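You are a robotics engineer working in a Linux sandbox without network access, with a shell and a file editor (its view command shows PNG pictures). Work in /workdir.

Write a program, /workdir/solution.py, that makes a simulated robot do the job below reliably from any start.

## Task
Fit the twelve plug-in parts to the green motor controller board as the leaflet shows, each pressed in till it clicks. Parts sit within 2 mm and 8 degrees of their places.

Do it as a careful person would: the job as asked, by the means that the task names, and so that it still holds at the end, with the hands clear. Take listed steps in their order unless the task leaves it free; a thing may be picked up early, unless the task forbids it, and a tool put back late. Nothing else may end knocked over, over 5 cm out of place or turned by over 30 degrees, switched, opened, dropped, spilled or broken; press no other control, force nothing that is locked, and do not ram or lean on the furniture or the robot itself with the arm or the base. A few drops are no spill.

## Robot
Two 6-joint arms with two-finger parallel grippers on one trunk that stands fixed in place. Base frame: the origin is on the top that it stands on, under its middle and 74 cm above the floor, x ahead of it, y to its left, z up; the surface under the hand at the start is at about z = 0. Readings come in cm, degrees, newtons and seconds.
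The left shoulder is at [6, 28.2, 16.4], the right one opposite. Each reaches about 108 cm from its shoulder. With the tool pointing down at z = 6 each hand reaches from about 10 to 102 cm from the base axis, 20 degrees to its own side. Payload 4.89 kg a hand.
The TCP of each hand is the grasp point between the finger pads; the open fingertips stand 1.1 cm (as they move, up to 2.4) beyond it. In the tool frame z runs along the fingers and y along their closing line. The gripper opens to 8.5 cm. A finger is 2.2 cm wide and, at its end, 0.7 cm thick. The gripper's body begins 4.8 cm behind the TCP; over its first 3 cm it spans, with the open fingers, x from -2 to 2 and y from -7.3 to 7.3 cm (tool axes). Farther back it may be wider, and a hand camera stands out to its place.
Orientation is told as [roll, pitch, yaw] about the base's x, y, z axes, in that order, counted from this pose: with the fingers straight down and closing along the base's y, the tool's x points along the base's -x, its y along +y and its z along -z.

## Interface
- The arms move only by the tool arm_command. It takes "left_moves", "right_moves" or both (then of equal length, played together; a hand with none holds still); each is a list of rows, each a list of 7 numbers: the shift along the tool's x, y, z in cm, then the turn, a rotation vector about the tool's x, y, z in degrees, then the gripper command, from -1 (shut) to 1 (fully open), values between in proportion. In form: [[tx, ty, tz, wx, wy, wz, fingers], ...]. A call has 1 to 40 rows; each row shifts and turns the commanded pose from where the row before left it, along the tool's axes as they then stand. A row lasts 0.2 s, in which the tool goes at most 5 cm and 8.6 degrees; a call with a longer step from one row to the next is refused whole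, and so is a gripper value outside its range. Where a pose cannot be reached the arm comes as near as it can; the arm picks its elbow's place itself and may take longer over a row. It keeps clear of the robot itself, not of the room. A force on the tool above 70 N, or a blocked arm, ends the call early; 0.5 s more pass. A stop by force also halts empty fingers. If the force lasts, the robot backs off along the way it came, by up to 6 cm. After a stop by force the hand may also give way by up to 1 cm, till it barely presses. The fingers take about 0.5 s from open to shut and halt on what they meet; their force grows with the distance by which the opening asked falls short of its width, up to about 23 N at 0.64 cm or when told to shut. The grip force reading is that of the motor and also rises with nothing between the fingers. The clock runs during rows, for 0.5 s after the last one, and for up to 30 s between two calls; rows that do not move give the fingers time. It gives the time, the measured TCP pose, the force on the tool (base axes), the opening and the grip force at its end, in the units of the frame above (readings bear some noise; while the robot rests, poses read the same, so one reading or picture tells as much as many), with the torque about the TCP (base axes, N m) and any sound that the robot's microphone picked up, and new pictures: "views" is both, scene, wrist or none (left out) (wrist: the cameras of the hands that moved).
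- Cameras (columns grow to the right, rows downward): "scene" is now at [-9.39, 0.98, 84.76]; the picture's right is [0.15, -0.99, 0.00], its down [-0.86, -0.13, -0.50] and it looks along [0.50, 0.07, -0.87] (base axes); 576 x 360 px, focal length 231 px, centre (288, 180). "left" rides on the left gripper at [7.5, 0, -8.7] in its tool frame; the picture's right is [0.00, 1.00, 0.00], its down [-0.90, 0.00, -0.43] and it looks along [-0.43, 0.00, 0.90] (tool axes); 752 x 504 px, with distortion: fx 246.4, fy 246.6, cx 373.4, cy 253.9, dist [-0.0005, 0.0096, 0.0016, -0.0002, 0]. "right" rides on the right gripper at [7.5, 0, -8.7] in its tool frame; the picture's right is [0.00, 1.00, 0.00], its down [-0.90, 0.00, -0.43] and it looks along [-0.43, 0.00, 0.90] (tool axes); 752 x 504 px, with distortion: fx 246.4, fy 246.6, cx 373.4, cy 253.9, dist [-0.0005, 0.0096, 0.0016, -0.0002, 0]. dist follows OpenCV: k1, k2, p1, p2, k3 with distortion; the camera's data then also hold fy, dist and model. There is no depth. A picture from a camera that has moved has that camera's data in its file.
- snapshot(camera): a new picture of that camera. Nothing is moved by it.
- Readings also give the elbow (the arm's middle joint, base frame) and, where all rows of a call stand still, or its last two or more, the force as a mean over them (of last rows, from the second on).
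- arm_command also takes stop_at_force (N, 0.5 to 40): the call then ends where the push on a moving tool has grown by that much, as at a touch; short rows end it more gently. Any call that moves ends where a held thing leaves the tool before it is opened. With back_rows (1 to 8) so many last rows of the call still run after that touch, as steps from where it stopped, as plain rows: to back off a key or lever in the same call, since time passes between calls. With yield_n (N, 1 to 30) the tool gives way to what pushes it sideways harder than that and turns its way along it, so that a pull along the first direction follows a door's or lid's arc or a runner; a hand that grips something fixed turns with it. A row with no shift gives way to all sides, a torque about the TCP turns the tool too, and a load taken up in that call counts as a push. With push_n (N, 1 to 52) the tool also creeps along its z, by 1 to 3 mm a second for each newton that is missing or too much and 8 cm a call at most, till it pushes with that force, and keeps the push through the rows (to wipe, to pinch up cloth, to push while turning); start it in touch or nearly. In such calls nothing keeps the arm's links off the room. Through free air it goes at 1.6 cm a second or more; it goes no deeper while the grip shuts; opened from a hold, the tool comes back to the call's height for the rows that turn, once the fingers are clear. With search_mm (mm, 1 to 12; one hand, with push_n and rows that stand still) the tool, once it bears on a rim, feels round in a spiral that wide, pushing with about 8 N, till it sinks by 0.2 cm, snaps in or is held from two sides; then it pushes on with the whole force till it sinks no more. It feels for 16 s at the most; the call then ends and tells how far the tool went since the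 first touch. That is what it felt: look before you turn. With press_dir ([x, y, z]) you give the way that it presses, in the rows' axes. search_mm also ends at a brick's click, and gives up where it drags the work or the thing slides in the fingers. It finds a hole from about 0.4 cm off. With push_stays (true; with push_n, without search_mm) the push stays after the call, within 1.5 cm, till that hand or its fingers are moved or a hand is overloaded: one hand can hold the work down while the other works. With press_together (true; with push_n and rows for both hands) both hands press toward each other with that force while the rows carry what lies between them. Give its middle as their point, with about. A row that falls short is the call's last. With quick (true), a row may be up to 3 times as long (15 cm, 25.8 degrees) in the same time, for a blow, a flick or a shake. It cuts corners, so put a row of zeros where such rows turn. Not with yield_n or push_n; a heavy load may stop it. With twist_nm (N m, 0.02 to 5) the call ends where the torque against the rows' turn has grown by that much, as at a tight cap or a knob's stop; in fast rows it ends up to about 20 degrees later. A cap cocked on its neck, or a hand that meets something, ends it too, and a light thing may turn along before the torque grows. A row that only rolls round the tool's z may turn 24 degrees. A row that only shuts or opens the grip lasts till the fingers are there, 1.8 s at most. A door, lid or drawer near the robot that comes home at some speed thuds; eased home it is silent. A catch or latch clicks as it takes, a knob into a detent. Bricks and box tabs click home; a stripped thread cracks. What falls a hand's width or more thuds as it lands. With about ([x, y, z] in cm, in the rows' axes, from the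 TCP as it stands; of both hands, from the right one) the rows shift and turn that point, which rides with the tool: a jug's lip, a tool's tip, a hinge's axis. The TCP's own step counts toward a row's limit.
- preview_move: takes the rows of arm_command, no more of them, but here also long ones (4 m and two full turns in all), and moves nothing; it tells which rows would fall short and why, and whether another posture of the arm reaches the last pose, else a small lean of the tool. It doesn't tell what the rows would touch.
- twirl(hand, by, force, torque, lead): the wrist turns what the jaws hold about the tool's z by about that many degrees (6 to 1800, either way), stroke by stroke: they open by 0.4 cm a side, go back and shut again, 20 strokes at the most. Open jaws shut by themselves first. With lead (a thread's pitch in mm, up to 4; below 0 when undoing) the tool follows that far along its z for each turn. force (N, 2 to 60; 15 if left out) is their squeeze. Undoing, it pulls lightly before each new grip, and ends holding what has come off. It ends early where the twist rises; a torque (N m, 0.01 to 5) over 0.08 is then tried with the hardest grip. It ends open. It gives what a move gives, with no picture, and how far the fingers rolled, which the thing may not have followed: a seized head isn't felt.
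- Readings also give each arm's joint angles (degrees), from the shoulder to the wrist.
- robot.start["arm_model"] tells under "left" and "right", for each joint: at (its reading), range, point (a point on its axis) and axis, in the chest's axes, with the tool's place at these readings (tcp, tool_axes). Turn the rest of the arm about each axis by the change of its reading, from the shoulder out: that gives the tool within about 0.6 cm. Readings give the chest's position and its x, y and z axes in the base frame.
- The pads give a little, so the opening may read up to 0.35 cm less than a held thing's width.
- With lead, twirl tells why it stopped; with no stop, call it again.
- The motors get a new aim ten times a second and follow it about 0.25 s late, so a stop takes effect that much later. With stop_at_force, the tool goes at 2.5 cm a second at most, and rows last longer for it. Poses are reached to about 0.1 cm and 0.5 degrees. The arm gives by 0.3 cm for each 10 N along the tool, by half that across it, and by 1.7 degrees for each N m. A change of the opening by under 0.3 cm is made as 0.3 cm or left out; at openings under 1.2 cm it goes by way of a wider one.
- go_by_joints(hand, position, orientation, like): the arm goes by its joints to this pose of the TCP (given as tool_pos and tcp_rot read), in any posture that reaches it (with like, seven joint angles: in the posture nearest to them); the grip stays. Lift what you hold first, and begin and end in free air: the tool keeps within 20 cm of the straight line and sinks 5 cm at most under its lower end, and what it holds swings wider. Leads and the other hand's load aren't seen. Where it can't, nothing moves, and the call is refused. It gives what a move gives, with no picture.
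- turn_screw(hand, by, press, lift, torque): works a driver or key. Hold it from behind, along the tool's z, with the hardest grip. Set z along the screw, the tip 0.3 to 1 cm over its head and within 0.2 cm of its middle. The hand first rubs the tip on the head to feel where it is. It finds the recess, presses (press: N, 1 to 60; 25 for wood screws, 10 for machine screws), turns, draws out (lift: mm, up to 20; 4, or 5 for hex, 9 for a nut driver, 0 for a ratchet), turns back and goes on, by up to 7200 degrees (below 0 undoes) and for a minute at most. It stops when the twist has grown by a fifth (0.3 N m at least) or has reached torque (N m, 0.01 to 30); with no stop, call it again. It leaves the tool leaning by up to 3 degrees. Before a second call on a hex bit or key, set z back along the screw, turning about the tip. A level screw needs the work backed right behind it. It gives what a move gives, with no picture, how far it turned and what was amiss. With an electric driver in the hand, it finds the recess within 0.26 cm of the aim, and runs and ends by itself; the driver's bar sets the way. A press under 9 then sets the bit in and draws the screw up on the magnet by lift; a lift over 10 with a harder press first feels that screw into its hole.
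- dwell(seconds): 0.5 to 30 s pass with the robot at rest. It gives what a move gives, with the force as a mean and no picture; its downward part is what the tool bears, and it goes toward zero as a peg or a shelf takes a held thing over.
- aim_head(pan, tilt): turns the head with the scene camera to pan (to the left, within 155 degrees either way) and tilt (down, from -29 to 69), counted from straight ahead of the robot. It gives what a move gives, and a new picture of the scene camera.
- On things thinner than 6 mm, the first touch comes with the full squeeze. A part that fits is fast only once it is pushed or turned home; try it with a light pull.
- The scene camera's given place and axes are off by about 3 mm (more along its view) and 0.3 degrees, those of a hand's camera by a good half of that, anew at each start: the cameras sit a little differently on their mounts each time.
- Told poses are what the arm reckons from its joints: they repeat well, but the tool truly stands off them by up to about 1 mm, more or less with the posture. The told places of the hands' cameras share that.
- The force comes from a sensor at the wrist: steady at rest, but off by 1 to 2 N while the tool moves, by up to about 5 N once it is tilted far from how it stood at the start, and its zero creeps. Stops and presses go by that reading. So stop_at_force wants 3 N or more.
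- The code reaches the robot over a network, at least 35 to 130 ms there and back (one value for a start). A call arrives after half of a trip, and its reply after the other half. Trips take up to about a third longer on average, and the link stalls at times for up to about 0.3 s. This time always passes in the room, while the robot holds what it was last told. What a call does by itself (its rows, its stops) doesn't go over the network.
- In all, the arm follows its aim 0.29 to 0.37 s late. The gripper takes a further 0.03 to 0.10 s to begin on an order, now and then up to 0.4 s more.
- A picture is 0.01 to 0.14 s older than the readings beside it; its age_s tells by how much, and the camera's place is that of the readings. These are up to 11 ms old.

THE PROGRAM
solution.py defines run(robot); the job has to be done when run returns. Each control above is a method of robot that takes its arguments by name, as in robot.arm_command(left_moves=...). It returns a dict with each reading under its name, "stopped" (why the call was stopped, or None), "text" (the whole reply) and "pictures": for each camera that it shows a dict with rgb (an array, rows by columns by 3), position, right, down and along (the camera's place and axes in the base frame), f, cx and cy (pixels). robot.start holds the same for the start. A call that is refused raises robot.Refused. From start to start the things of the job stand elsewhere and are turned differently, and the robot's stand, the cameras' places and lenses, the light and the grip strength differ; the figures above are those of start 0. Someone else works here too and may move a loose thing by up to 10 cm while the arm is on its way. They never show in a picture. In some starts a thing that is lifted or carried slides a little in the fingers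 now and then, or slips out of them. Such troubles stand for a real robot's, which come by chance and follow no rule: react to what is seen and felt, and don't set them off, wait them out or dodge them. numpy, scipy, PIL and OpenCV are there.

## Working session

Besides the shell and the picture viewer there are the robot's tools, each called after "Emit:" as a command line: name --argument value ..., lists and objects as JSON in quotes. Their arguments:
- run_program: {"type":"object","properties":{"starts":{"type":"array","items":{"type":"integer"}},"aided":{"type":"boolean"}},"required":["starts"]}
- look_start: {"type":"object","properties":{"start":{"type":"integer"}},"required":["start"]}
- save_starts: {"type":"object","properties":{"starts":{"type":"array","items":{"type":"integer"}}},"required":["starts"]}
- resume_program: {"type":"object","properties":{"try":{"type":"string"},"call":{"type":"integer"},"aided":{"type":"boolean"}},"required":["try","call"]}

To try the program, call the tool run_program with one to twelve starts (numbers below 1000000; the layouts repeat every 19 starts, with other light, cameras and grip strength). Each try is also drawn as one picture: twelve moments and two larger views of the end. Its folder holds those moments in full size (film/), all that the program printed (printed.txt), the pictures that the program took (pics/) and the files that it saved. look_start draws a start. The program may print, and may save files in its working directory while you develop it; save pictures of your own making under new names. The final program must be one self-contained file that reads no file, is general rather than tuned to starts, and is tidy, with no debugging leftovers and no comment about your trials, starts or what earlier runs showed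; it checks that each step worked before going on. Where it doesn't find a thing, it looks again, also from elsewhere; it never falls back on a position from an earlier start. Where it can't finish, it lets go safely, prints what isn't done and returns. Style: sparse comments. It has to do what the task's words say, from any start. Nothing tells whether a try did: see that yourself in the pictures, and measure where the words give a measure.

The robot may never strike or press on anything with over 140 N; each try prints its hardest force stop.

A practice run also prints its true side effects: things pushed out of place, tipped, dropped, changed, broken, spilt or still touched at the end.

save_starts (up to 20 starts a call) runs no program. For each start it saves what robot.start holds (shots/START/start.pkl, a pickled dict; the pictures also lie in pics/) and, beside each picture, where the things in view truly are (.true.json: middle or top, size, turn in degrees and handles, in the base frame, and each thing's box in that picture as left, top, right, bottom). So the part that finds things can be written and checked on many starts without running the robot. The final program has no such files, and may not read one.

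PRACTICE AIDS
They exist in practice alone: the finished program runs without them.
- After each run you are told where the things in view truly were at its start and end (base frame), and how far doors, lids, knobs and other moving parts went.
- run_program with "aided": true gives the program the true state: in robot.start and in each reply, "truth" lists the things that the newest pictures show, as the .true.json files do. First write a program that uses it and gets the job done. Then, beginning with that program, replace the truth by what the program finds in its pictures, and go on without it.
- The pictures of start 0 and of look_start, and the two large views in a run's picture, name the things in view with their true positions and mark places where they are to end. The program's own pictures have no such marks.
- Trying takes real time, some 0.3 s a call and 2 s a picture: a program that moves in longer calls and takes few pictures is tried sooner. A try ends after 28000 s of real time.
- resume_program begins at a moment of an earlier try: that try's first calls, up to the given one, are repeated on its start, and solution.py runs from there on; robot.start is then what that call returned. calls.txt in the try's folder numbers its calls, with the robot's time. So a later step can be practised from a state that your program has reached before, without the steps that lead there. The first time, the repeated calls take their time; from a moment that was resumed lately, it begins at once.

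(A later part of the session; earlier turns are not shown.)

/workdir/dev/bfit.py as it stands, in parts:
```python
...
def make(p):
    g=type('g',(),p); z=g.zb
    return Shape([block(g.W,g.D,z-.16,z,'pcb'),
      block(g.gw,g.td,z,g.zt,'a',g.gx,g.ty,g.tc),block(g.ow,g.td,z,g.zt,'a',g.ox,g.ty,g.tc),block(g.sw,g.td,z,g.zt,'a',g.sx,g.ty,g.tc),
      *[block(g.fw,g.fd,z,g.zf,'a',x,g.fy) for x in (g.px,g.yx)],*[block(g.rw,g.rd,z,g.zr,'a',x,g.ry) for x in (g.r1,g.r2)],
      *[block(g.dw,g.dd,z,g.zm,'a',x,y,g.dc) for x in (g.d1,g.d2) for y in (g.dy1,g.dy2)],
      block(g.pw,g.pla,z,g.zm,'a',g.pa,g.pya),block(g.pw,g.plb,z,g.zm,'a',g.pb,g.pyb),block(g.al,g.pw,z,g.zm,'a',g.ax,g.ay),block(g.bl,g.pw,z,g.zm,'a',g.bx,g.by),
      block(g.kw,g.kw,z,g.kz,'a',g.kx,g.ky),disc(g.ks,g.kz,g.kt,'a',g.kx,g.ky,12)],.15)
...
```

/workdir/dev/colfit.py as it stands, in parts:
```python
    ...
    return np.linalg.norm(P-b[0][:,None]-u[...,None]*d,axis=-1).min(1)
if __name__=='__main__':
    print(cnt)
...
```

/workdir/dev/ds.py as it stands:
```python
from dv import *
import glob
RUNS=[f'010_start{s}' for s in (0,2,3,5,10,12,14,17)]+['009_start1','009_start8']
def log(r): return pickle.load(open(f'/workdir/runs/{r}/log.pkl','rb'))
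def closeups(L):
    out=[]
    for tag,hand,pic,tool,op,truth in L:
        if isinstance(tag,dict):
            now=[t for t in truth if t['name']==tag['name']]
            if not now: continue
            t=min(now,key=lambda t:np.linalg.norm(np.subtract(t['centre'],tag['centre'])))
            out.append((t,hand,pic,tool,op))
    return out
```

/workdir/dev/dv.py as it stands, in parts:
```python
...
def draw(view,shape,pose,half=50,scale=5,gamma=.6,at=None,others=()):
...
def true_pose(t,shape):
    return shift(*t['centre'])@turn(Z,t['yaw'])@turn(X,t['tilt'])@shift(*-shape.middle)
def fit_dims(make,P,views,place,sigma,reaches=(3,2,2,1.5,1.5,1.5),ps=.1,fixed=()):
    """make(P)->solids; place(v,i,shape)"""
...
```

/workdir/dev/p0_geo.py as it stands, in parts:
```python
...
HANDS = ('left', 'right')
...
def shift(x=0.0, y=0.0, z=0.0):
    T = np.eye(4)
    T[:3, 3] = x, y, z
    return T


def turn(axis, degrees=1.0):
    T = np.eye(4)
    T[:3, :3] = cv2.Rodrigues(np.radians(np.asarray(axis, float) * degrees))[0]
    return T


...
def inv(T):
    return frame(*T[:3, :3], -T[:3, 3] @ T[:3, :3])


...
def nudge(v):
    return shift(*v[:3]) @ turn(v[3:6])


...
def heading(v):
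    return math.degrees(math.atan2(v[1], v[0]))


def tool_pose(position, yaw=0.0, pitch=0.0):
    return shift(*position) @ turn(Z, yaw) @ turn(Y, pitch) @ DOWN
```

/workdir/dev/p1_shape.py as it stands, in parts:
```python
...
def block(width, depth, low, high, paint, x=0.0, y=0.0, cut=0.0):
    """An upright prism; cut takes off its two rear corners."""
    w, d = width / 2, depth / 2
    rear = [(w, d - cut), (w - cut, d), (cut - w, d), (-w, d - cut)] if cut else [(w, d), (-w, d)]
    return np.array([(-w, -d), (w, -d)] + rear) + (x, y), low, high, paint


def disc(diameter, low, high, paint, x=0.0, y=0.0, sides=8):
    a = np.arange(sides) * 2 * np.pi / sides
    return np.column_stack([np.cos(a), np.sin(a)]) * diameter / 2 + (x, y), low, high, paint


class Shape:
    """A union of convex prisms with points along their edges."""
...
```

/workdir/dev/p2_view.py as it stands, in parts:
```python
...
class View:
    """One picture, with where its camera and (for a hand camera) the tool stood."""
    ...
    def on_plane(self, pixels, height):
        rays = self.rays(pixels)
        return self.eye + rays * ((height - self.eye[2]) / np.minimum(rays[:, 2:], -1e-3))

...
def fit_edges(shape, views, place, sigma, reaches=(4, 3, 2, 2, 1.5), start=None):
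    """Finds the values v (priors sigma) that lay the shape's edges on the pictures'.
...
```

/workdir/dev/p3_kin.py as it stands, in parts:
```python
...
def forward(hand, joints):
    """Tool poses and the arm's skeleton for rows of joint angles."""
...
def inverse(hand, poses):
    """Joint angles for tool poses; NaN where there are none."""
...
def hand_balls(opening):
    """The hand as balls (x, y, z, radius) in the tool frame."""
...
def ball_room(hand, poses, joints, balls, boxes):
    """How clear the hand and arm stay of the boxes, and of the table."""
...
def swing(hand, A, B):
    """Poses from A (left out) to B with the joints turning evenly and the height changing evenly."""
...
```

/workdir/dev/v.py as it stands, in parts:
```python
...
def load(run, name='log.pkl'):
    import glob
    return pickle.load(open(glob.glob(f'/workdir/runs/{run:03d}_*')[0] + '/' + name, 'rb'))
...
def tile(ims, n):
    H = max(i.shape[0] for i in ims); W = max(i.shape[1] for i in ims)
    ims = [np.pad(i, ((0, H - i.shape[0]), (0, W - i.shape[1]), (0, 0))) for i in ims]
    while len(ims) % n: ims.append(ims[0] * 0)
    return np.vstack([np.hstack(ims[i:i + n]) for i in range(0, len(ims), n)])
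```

View /workdir/pics/a.png

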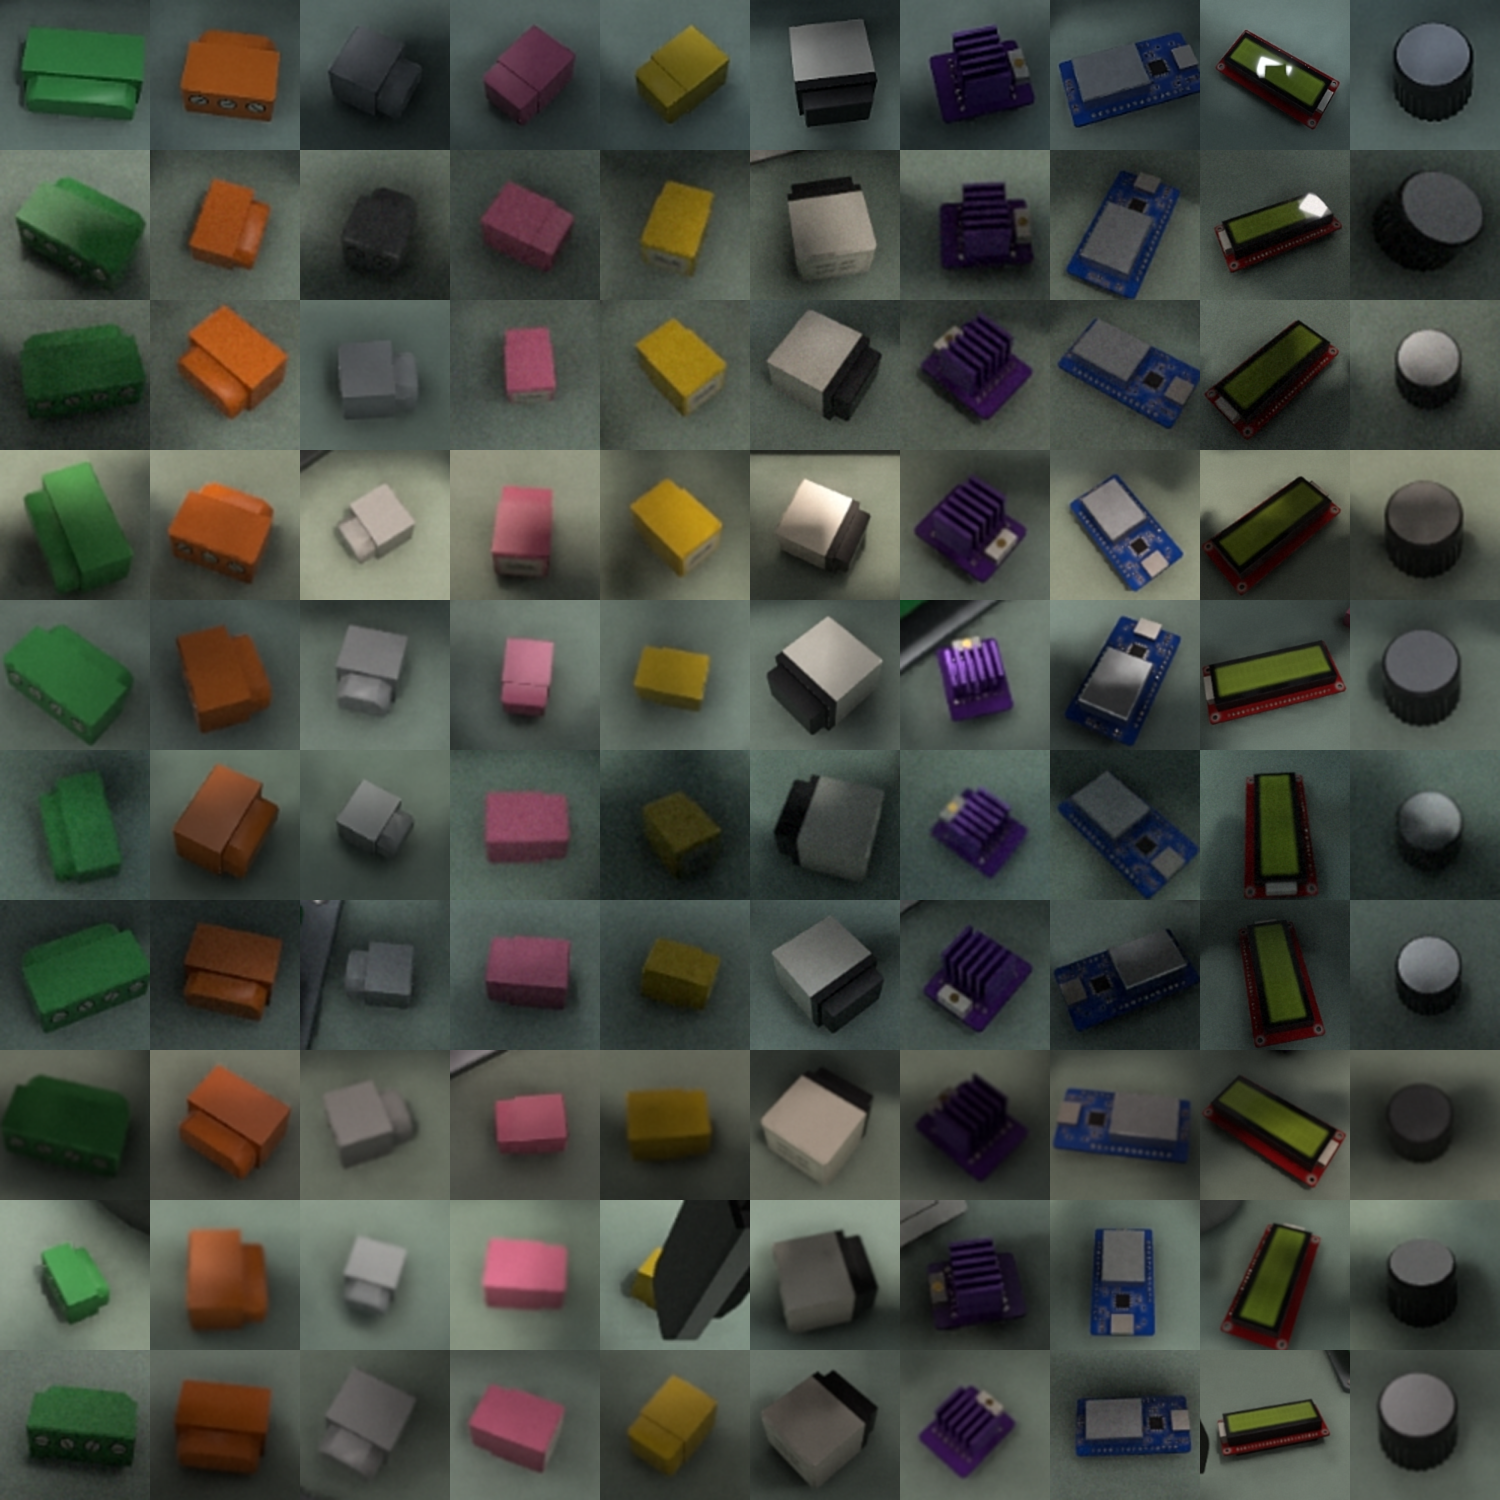

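```bash
cd /workdir/dev; cat > t.py <<'E'
from ds import *
L=log('010_start10')
for i,l in enumerate(L):
    t=[x for x in l[5] if x['name']=='leaflet']
    if t: print(i,l[0] if isinstance(l[0],str) else l[0]['name'][:6],t[0]['centre'][:2],t[0]['yaw'],end=' | ')
B=[l for l in L if l[0]=='board']; S=[l for l in L if l[0]=='survey']
f=lambda l:cv2.rotate((255*(l[2]['rgb'][:,:,::-1]/255.)**.7).astype(np.uint8),cv2.ROTATE_180)
cv2.imwrite('../pics/a.png',tile([f(B[0]),f(B[4]),f(S[1]),f(S[4])],2))
E
python t.py
```

```text
0 survey [49.5, 2.6] -91.0 | 1 survey [49.5, 2.6] -91.0 | 2 survey [49.5, 2.6] -91.0 | 3 survey [49.5, 2.6] -91.0 | 4 board [49.5, 2.6] -91.0 | 5 board [49.5, 2.6] -91.0 | 6 board [49.5, 2.6] -91.0 | 7 survey [49.5, 2.6] -91.0 | 8 survey [49.5, 2.6] -91.0 | 9 survey [49.5, 2.6] -91.0 | 10 survey [49.5, 2.6] -91.0 | 11 board [49.5, 2.6] -91.0 | 12 board [49.5, 2.6] -91.0 | 13 board [49.5, 2.6] -91.0 | 14 green  [49.6, 2.4] -90.0 | 15 green  [49.6, 2.4] -90.0 | 16 green  [49.6, 2.4] -90.0 | 17 black  [49.6, 2.4] -90.0 | 18 black  [49.6, 2.4] -90.0 | 19 black  [49.6, 2.4] -90.0 | 21 blue p [49.6, 2.4] -90.0 | 22 blue p [49.6, 2.4] -90.0 | 23 yellow [49.6, 2.4] -90.0 | 24 yellow [49.6, 2.4] -90.0 | 25 yellow [49.6, 2.4] -90.0 | 26 white  [49.6, 2.4] -90.0 | 27 white  [49.6, 2.4] -90.0 | 28 white  [49.6, 2.4] -90.0 | 32 purple [49.6, 2.4] -90.0 | 33 purple [49.6, 2.4] -90.0 | 34 purple [49.6, 2.4] -90.0 | 35 orange [49.6, 2.4] -90.0 | 36 orange [49.6, 2.4] -90.0 | 37 orange [49.6, 2.4] -90.0 | 38 pink f [49.6, 2.4] -90.0 | 39 pink f [49.6, 2.4] -90.0 | 40 pink f [49.6, 2.4] -90.0 | 41 grey t [49.6, 2.4] -90.0 | 42 grey t [49.6, 2.4] -90.0 | 43 grey t [49.6, 2.4] -90.0 | 44 red di [49.6, 2.4] -90.0 | 45 red di [49.6, 2.4] -90.0 | 46 red di [49.6, 2.4] -90.0 | 47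 purple [49.6, 2.4] -90.0 | 48 purple [49.6, 2.4] -90.0 | 49 purple [49.6, 2.4] -90.0 | 
```

View /workdir/pics/a.png

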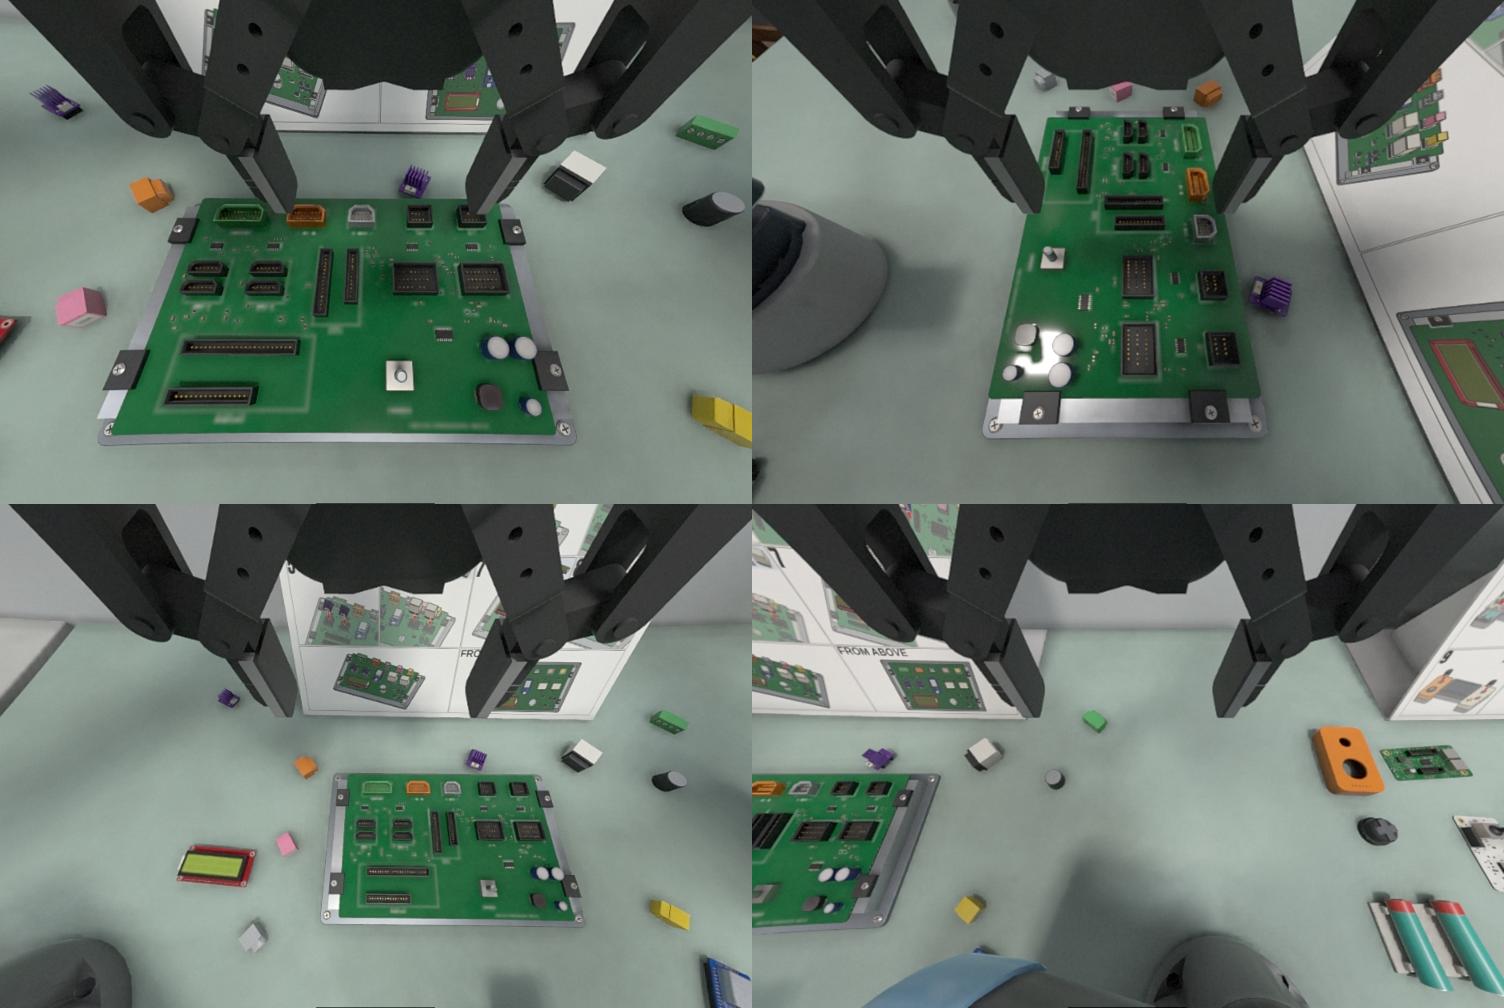

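```bash
cd /workdir; ls runs/010_start10 runs/010_start10/film; sed -n 50,75p runs/010_start10/calls.txt | cut -c1-260; grep -n "green term" runs/010_start10/printed.txt | head
```

```text
runs/010_start10:
calls.txt
film
film.png
log.pkl
pics
printed.txt
solution.py

runs/010_start10/film:
00_0s.png
01_17s.png
02_38s.png
03_58s.png
04_81s.png
05_102s.png
06_137s.png
07_168s.png
08_203s.png
09_239s.png
10_287s.png
11_322s.png
50 82.3 s snapshot
51 82.5 s preview_move
52 88.9 s arm_command
53 90.0 s dwell
54 90.2 s snapshot
55 90.3 s preview_move
56 94.1 s arm_command
57 95.2 s dwell
58 95.3 s snapshot
59 95.4 s preview_move
60 101.8 s arm_command
61 102.9 s dwell
62 103.0 s snapshot
63 103.2 s preview_move
64 109.3 s arm_command
65 109.5 s preview_move
66 114.1 s arm_command
67 115.2 s dwell
68 115.3 s snapshot
69 115.5 s preview_move
70 119.7 s arm_command
71 120.8 s dwell
72 120.9 s snapshot
73 121.1 s preview_move
74 128.3 s arm_command
75 129.4 s dwell
11:green terminal block [39.2, -28.5, 0.7] right [40.54, -28.56, 4.96] [0.3, -6.0, -0.2] -59.5 115.2
12:green terminal block [39.2, -28.5, 0.7] right [38.87, -26.99, 4.91] [-0.2, -6.0, 99.9] -59.5 120.8
13:green terminal block [39.2, -28.5, 0.7] right [38.98, -30.02, 4.91] [-0.1, -6.0, -100.1] -59.5 129.4
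```

```bash
cd /workdir/dev; cat > t.py <<'E'
from ds import *
for f in ('p3_kin',): exec(open(f'/workdir/dev/{f}.py').read())
T=shift(49.5,2.6,0)@turn(Z,-1)
box=[(T @ shift(-9.7, 0, 0) @ turn(Y, 36) @ shift(5, 0, 16.4), np.array([5, 21, 16.4]))]
A=tool_pose((23,2.6,9),-90); B=forward('right',np.array([-60, -25.0, 98.0, 73.0, 90.0, 0.0]))[0][0]; C=tool_pose((40.54,-28.56,4.96),0,-6)
print(B[:3,3])
for a,b in ((A,B),(B,C)):
    P=swing('right',a,b); r=ball_room('right',np.array(P),inverse('right',P),hand_balls(8.5),box)
    print(np.round(r[0],1)); print(np.round([p[:3,3] for p in P[::3]],0).tolist())
E
python t.py; python -c "
import cv2,numpy as np
im=[cv2.imread('/workdir/runs/010_start10/film/'+n) for n in ('05_102s.png','06_137s.png')]; print(im[0].shape); cv2.imwrite('/workdir/pics/a.png',np.hstack(im))"
```

```text
[ 32.36767557 -60.87015376  42.17905177]
[12.1 10.2  8.4  6.8  5.4  4.2  3.2  2.5  2.2  3.2  5.8  8.7 11.9 15.2
 18.6 21.9 25.1 28.3 31.3 34.3 37.1 39.8 42.4 44.8 47. ]
[[26.0, 1.0, 10.0], [36.0, -5.0, 14.0], [43.0, -13.0, 18.0], [47.0, -23.0, 22.0], [49.0, -33.0, 26.0], [48.0, -42.0, 30.0], [44.0, -51.0, 34.0], [39.0, -57.0, 38.0], [32.0, -61.0, 42.0]]
[45.  42.8 40.4 37.9 35.3 32.6 29.8 26.9 24.1 21.2 18.4 15.7 13.  10.4
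  8.1  6.1  4.5]
[[34.0, -61.0, 40.0], [40.0, -58.0, 33.0], [45.0, -53.0, 27.0], [47.0, -46.0, 20.0], [46.0, -38.0, 14.0], [42.0, -31.0, 7.0]]
(400, 640, 3)
```

View /workdir/pics/a.png

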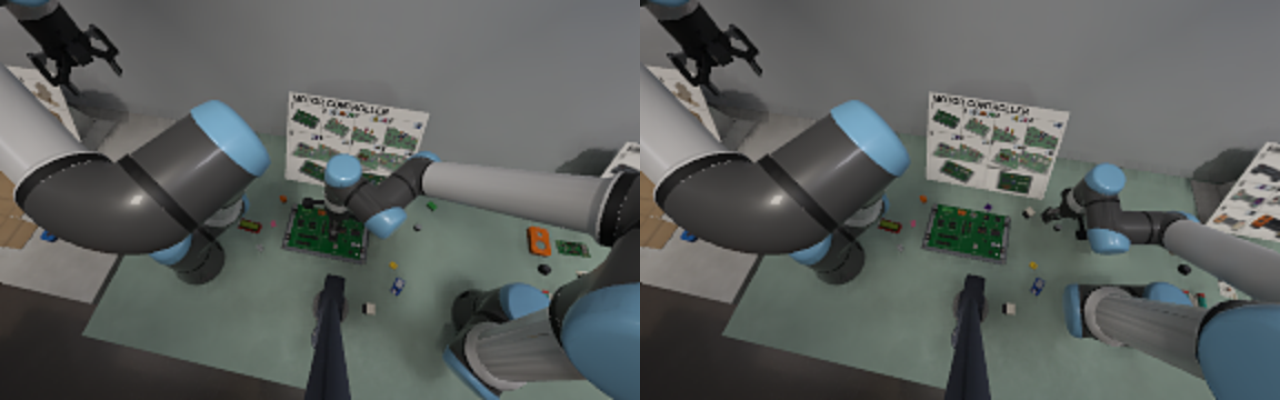

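```bash
cd /workdir/dev; cat > cal.py <<'E'
from ds import *
import time
PCB=2.19; RIM=2.98
BOARD=Shape([block(23,15,PCB-.16,PCB,'pcb'),
  *[block(w,1.44,PCB,RIM,'socket',x,5.6,.43) for x,w in ((-7.8,3.39),(-3,2.62),(1,1.85))],
  *[block(1.82,1.56,PCB,RIM,'socket',x,5.6) for x in (5.2,9)],
  *[block(2.83,2.02,PCB,RIM,'socket',x,.8) for x in (4.6,9)],
  *[block(2.22,.874,PCB,RIM,'socket',x,y,.315) for x in (-9,-5) for y in (1.455,.156)],
  block(.74,4.43,PCB,RIM,'socket',-1.339,.606),block(.74,3.63,PCB,RIM,'socket',.458,1.003),
  block(6.42,.74,PCB,RIM,'socket',-5.6,-3.351),block(4.345,.74,PCB,RIM,'socket',-6.561,-5.753),
  block(1.41,1.41,PCB,2.89,'socket',3.4,-4.8),disc(.6,2.89,4.3,'socket',3.4,-4.8,12)],.2)
def outline(view):
    r,g,b=np.moveaxis(cv2.GaussianBlur(view.rgb,(0,0),1)+3,2,0)
    mask=((g>1.7*r)&(g>1.35*b)).astype(np.uint8)
    best=(9e9,None)
    for c in cv2.findContours(mask,cv2.RETR_EXTERNAL,cv2.CHAIN_APPROX_NONE)[0]:
        if len(c)<60: continue
        (x,y),(w,d),a=cv2.minAreaRect(view.on_plane(c[:,0],PCB)[:,:2].astype(np.float32))
        if w<d: w,d,a=d,w,a+90
        e=abs(w-23)+abs(d-15)
        if e<best[0]: best=(e,shift(x,y)@turn(Z,a))
    return best
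if __name__=='__main__':
  out={}
  for r in RUNS:
    L=log(r); t0=time.time()
    V=[(l[1],View(l[2],l[3],l[4])) for l in L if l[0] in('board','survey')]
    e,T=min((outline(v) for h,v in V),key=lambda x:x[0])
    if T[1,0]>0: T=T@turn(Z,180)
    V=[(l[1],View(l[2],l[3],l[4])) for l in L if l[0]=='board']
    pose=lambda v:T@nudge([v[0],v[1],v[2],0,0,v[3]])
    def place(v,i):
        k=4+6*HANDS.index(V[i][0]); return inv(V[i][1].camera@nudge(v[k:k+6])@shift(*v[16+3*i:19+3*i]))@pose(v)
    v,s=fit_edges(BOARD,[w for h,w in V],place,[.5,.5,.03,2]+([.2]*3+[.25]*3)*2+[.03]*3*len(V),(8,8,6,4,3,2,2,1.5))
    P=pose(v); print(r,len(V),round(e,2),P[:3,3].round(2),round(heading(P[:3,0]),2),round(s,2),v[:2].round(2),v[4:16].round(2),v[16:].std().round(3),round(time.time()-t0,1))
    out[r]=(P,{'left':nudge(v[4:10]),'right':nudge(v[10:16])})
  pickle.dump(out,open('cal.pkl','wb'))
E
python cal.py
```

```text
010_start0 6 0.07 [37.77 -0.08 -0.  ] -89.87 0.54 [-0.09 -0.07] [ 0.1  -0.1  -0.3  -0.03 -0.05  0.01  0.1  -0.06  0.11  0.02  0.14 -0.19] 0.031 0.9
010_start2 6 0.34 [ 3.781e+01  4.970e+00 -1.000e-02] -89.98 0.57 [-0.05  0.07] [ 0.06  0.03 -0.13 -0.18 -0.02 -0.21  0.14  0.01 -0.28 -0.17  0.01  0.18] 0.042 0.9
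010_start3 6 0.08 [37.84  9.91 -0.  ] -90.17 0.52 [ 0.01 -0.29] [-0.08  0.06 -0.07  0.02  0.1   0.28  0.06 -0.26 -0.14  0.06 -0.07  0.01] 0.033 0.8
010_start5 6 0.12 [37.81 -5.03 -0.  ] -90.06 0.64 [-0.15  0.07] [ 0.15 -0.08 -0.   -0.08 -0.06 -0.01 -0.06 -0.   -0.06 -0.15 -0.12 -0.14] 0.033 0.8
010_start10 6 0.1 [22.82  5.1  -0.  ] -90.14 0.58 [0.08 0.06] [ 0.16  0.   -0.12 -0.01 -0.03 -0.2  -0.    0.   -0.04 -0.1  -0.2   0.  ] 0.029 0.8
010_start12 6 0.07 [32.86 -5.02  0.  ] -90.15 0.5 [ 0.09 -0.19] [ 0.16 -0.09  0.06 -0.08  0.14 -0.09  0.08  0.07  0.17 -0.17 -0.01  0.07] 0.039 0.7
010_start14 6 0.21 [3.773e+01 2.000e-02 1.000e-02] -90.05 0.55 [-0.02  0.06] [ 0.04  0.02  0.47 -0.17  0.24  0.06  0.08 -0.06 -0.1   0.01  0.03  0.08] 0.035 0.8
010_start17 6 0.12 [37.76 10.    0.  ] -89.93 0.52 [-0.2  -0.16] [ 0.11 -0.06  0.08 -0.15  0.04 -0.   -0.16 -0.11  0.02 -0.01  0.01  0.09] 0.034 0.7
009_start1 6 0.21 [ 2.282e+01 -9.970e+00 -1.000e-02] -89.95 0.52 [-0.16  0.05] [ 0.    0.03 -0.21  0.07 -0.09  0.11 -0.06  0.14 -0.02 -0.09 -0.05 -0.17] 0.024 0.8
009_start8 6 0.11 [27.74  0.07  0.  ] -89.85 0.54 [-0.18  0.03] [-0.16 -0.05  0.17 -0.12 -0.17 -0.16  0.22 -0.07 -0.04  0.07 -0.11  0.06] 0.026 0.8
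```

```bash
cd /workdir/dev; cat > mk.py <<'E'
from ds import *
CAL=pickle.load(open('cal.pkl','rb'))
KEY={'green term':'green','orange term':'orange','grey term':'grey','pink':'pink','yellow':'yellow','white relay':'relay','purple':'driver','blue proc':'processor','red disp':'display','black knob':'knob'}
def kind_of(t):
    for k,v in KEY.items():
        if t['name'].startswith(k): return v
if __name__=='__main__':
  INST=[]
  for r in RUNS:
    G={}
    for t,hand,pic,tool,op in closeups(log(r)):
        G.setdefault((t['name'],tuple(t['centre'])),(t,[]))[1].append((pic,tool,op,CAL[r][1][hand]))
    for t,V in G.values(): INST.append((r,kind_of(t),t,V))
  for k in KEY.values():
    I=[i for i in INST if i[1]==k]; pickle.dump(I,open(f'inst_{k}.pkl','wb')); print(k,len(I),sum(len(i[3]) for i in I))
E
python mk.py
cat > pfit.py <<'E'
from dv import *
import sys
def term(g): return [block(g.w,g.d,g.z1,g.h,'a'),block(g.pw,g.pd,0,g.z1,'a',0,g.py,g.pc)]
def fuse(g): return [block(g.w,g.d,g.z1,g.h,'a'),block(g.pw,g.pd,0,g.z1,'a'),block(g.lw,g.ld,g.h,g.h+.01,'a')]
def relay(g): return [block(g.w,g.d,g.z2,g.h,'a'),block(g.w,g.d,g.z1,g.z2,'a'),block(g.pw,g.pd,0,g.z1,'a')]
def knob(g): return [disc(g.w,0,g.h,'a',sides=24),disc(g.c,g.h,g.h+.01,'a',sides=24)]
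def driver(g): return [block(g.w,g.d,g.z1,g.z2,'a'),block(g.sw,g.sd,g.z2,g.h,'a',0,g.sy),block(g.tw,g.td,g.z2,g.th,'a',0,g.ty),*[block(1.8,.45,0,g.z1,'a',0,y) for y in (-.65,.65)]]
def proc(g): return [block(g.w,g.d,g.z1,g.z2,'a'),block(g.sw,g.sd,g.z2,g.h,'a',0,g.sy),block(g.tw,g.td,g.z2,g.th,'a',0,g.ty),block(g.cw,g.cw,g.z2,g.ch,'a',0,g.cy),block(.33,4,0,g.z1,'a',-.9),block(.33,3.2,0,g.z1,'a',.9,.4)]
def disp(g): return [block(g.w,g.d,g.z1,g.z2,'a'),block(g.sw,g.sd,g.z2,g.h,'a',g.sx,g.sy),block(g.lw,g.ld,g.h,g.h+.01,'a',g.lx,g.sy),block(g.tw,g.td,g.z2,g.th,'a',g.tx),block(6,.33,0,g.z1,'a',0,1.2),block(3.95,.33,0,g.z1,'a',-.96,-1.2)]
M={'green':(term,dict(w=3.2,d=1.4,h=2.1,z1=.65,pw=3.,pd=1.05,py=0,pc=.3)),'orange':(term,dict(w=2.44,d=1.4,h=2.1,z1=.65,pw=2.24,pd=1.05,py=0,pc=.3)),'grey':(term,dict(w=1.67,d=1.4,h=2.1,z1=.65,pw=1.47,pd=1.05,py=0,pc=.3)),
'yellow':(fuse,dict(w=1.5,d=1.3,h=2.2,z1=.65,pw=1.4,pd=1.15,lw=1.1,ld=.8)),'pink':(fuse,dict(w=1.5,d=1.3,h=2.2,z1=.65,pw=1.4,pd=1.15,lw=1.1,ld=.8)),'relay':(relay,dict(w=2.8,d=2.1,h=3.4,z1=.65,z2=.95,pw=2.4,pd=1.65)),'knob':(knob,dict(w=2.2,h=1.8,c=1.95)),
'driver':(driver,dict(w=2.1,d=2.6,z1=.7,z2=.86,sw=1.7,sd=1.2,sy=0,h=2.1,tw=1.,td=.4,ty=-1.05,th=1.2)),'processor':(proc,dict(w=2.7,d=5,z1=.7,z2=.86,sw=1.8,sd=2.4,sy=.8,h=1.6,tw=.85,td=.75,ty=-2.12,th=1.2,cw=.55,cy=-1,ch=.95)),
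'display':(disp,dict(w=7.6,d=3.6,z1=.7,z2=.86,sw=6.8,sd=2.6,sx=0,sy=0,h=1.7,lw=6.1,ld=1.8,lx=0,tw=.4,td=1.8,tx=3.55,th=1.3))}
ims=[]
for k in sys.argv[1:]:
    f,P=M[k]; make=lambda p:Shape(f(type('g',(),p)),.1); s=make(P)
    I=pickle.load(open(f'inst_{k}.pkl','rb'))[:9]
    V=[];T=[]
    for r,_,t,vs in I:
        t=dict(t); t['centre']=[*t['centre'][:2],s.size[1 if t['tilt'] else 2]/2]; T0=true_pose(t,s)
        ws=[View(*a) for a in vs]
        pose=lambda v:shift(*v[:2])@T0@shift(*s.middle)@turn(T0[2,:3],v[2])@shift(*-s.middle)
        v,_=fit_edges(s,ws,lambda v,i:inv(ws[i].camera@shift(*v[3+3*i:6+3*i]))@pose(v),[.06,.06,.6]+[.03]*3*len(ws),(3,2,2))
        for i,w in enumerate(ws): w.camera=w.camera@shift(*v[3+3*i:6+3*i]); V.append(w); T.append(pose(v))
    print(k,len(V),end=' ')
    loc=[inv(w.camera)@t for w,t in zip(V,T)]
    P,v=fit_dims(make,P,V,lambda v,i:shift(*v[2*i:2*i+2],0)@loc[i],[.02]*(2*len(V)),reaches=(3,3,2,2,2,1.5,1.5),ps=.06)
    for i,w in enumerate(V): w.camera=w.camera@shift(*-v[2*i:2*i+2],0)
    hf,sc=(100,1.5) if k=='display' else (50,3) if k in('processor','relay','green') else (37,4)
    ims+=[draw(V[i],make(P),T[i],hf,sc)[:300,:300] for i in (0,1,2,9,13)]
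cv2.imwrite('../pics/a.png',tile(ims,5))
E
time python pfit.py green orange grey pink yellow
```

```text
green 10 30
orange 10 30
grey 10 30
pink 10 30
yellow 10 30
relay 20 60
driver 20 60
processor 10 30
display 10 30
knob 10 30
green 27 support 0.45 w=3.205(0.01) d=1.390(0.01) h=2.076(0.00) z1=0.660(0.00) pw=2.961(0.01) pd=0.899(0.02) py=0.010(0.01) pc=0.296(0.01)
orange 27 support 0.51 w=2.448(0.00) d=1.387(0.01) h=2.085(0.00) z1=0.658(0.00) pw=2.200(0.01) pd=0.904(0.02) py=-0.003(0.01) pc=0.304(0.01)
grey 27 support 0.39 w=1.685(0.01) d=1.398(0.01) h=2.085(0.01) z1=0.662(0.01) pw=1.429(0.01) pd=1.013(0.03) py=-0.015(0.02) pc=0.291(0.01)
pink 27 support 0.46 w=1.515(0.00) d=1.287(0.01) h=2.183(0.00) z1=0.662(0.01) pw=1.416(0.01) pd=1.111(0.02) lw=1.139(0.03) ld=0.861(0.04)
yellow 27 support 0.41 w=1.513(0.00) d=1.286(0.01) h=2.190(0.00) z1=0.697(0.01) pw=1.414(0.01) pd=1.123(0.02) lw=1.110(0.03) ld=0.872(0.04)
real	0m10.410s
user	0m14.113s
sys	0m0.212s
```

View /workdir/pics/a.png

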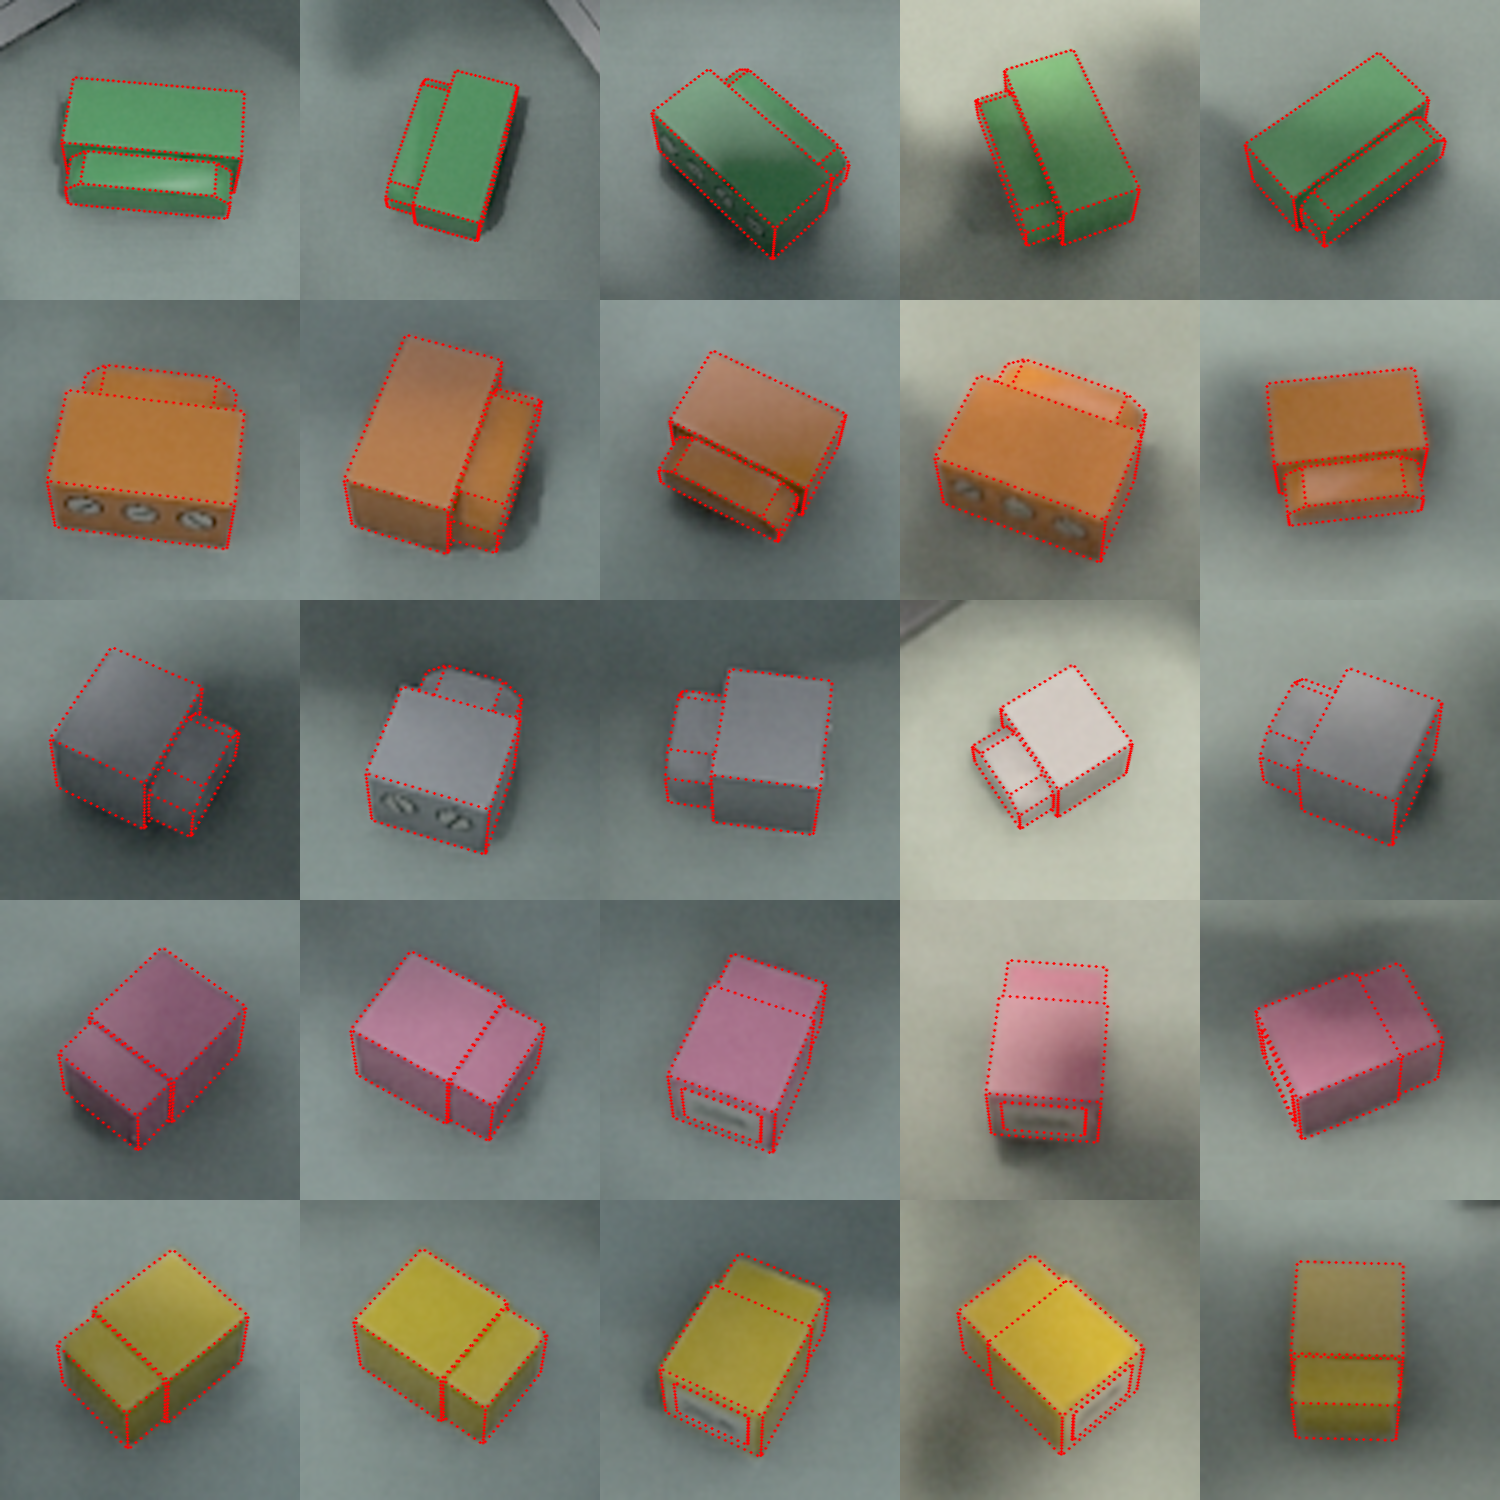

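```bash
cd /workdir/dev; time python pfit.py relay driver processor display knob
```

```text
relay 27 support 0.51 w=2.809(0.00) d=2.114(0.01) h=3.318(0.00) z1=0.618(0.00) z2=0.959(0.00) pw=2.395(0.01) pd=1.576(0.02)
driver 27 support 0.5 w=2.107(0.01) d=2.605(0.01) z1=0.737(0.02) z2=0.799(0.01) sw=1.610(0.01) sd=1.212(0.01) sy=-0.003(0.00) h=2.119(0.01) tw=0.920(0.01) td=0.417(0.01) ty=-1.063(0.00) th=1.243(0.01)
processor 27 support 0.56 w=2.720(0.00) d=5.011(0.01) z1=0.771(0.01) z2=0.816(0.01) sw=1.795(0.00) sd=2.401(0.00) sy=0.805(0.00) h=1.597(0.01) tw=0.912(0.01) td=0.760(0.01) ty=-2.087(0.00) th=1.184(0.01) cw=0.550(0.06) cy=-1.000(0.06) ch=0.918(0.02)
display 27 support 0.56 w=7.642(0.01) d=3.630(0.00) z1=0.735(0.01) z2=0.750(0.01) sw=6.584(0.01) sd=2.466(0.00) sx=0.004(0.00) sy=-0.014(0.00) h=1.678(0.01) lw=6.042(0.01) ld=1.739(0.00) lx=-0.013(0.00) tw=0.423(0.01) td=1.838(0.02) tx=3.502(0.00) th=1.381(0.01)
knob 27 support 0.47 w=2.150(0.01) h=1.770(0.01) c=1.903(0.00)
real	0m19.985s
user	0m23.727s
sys	0m0.366s
```

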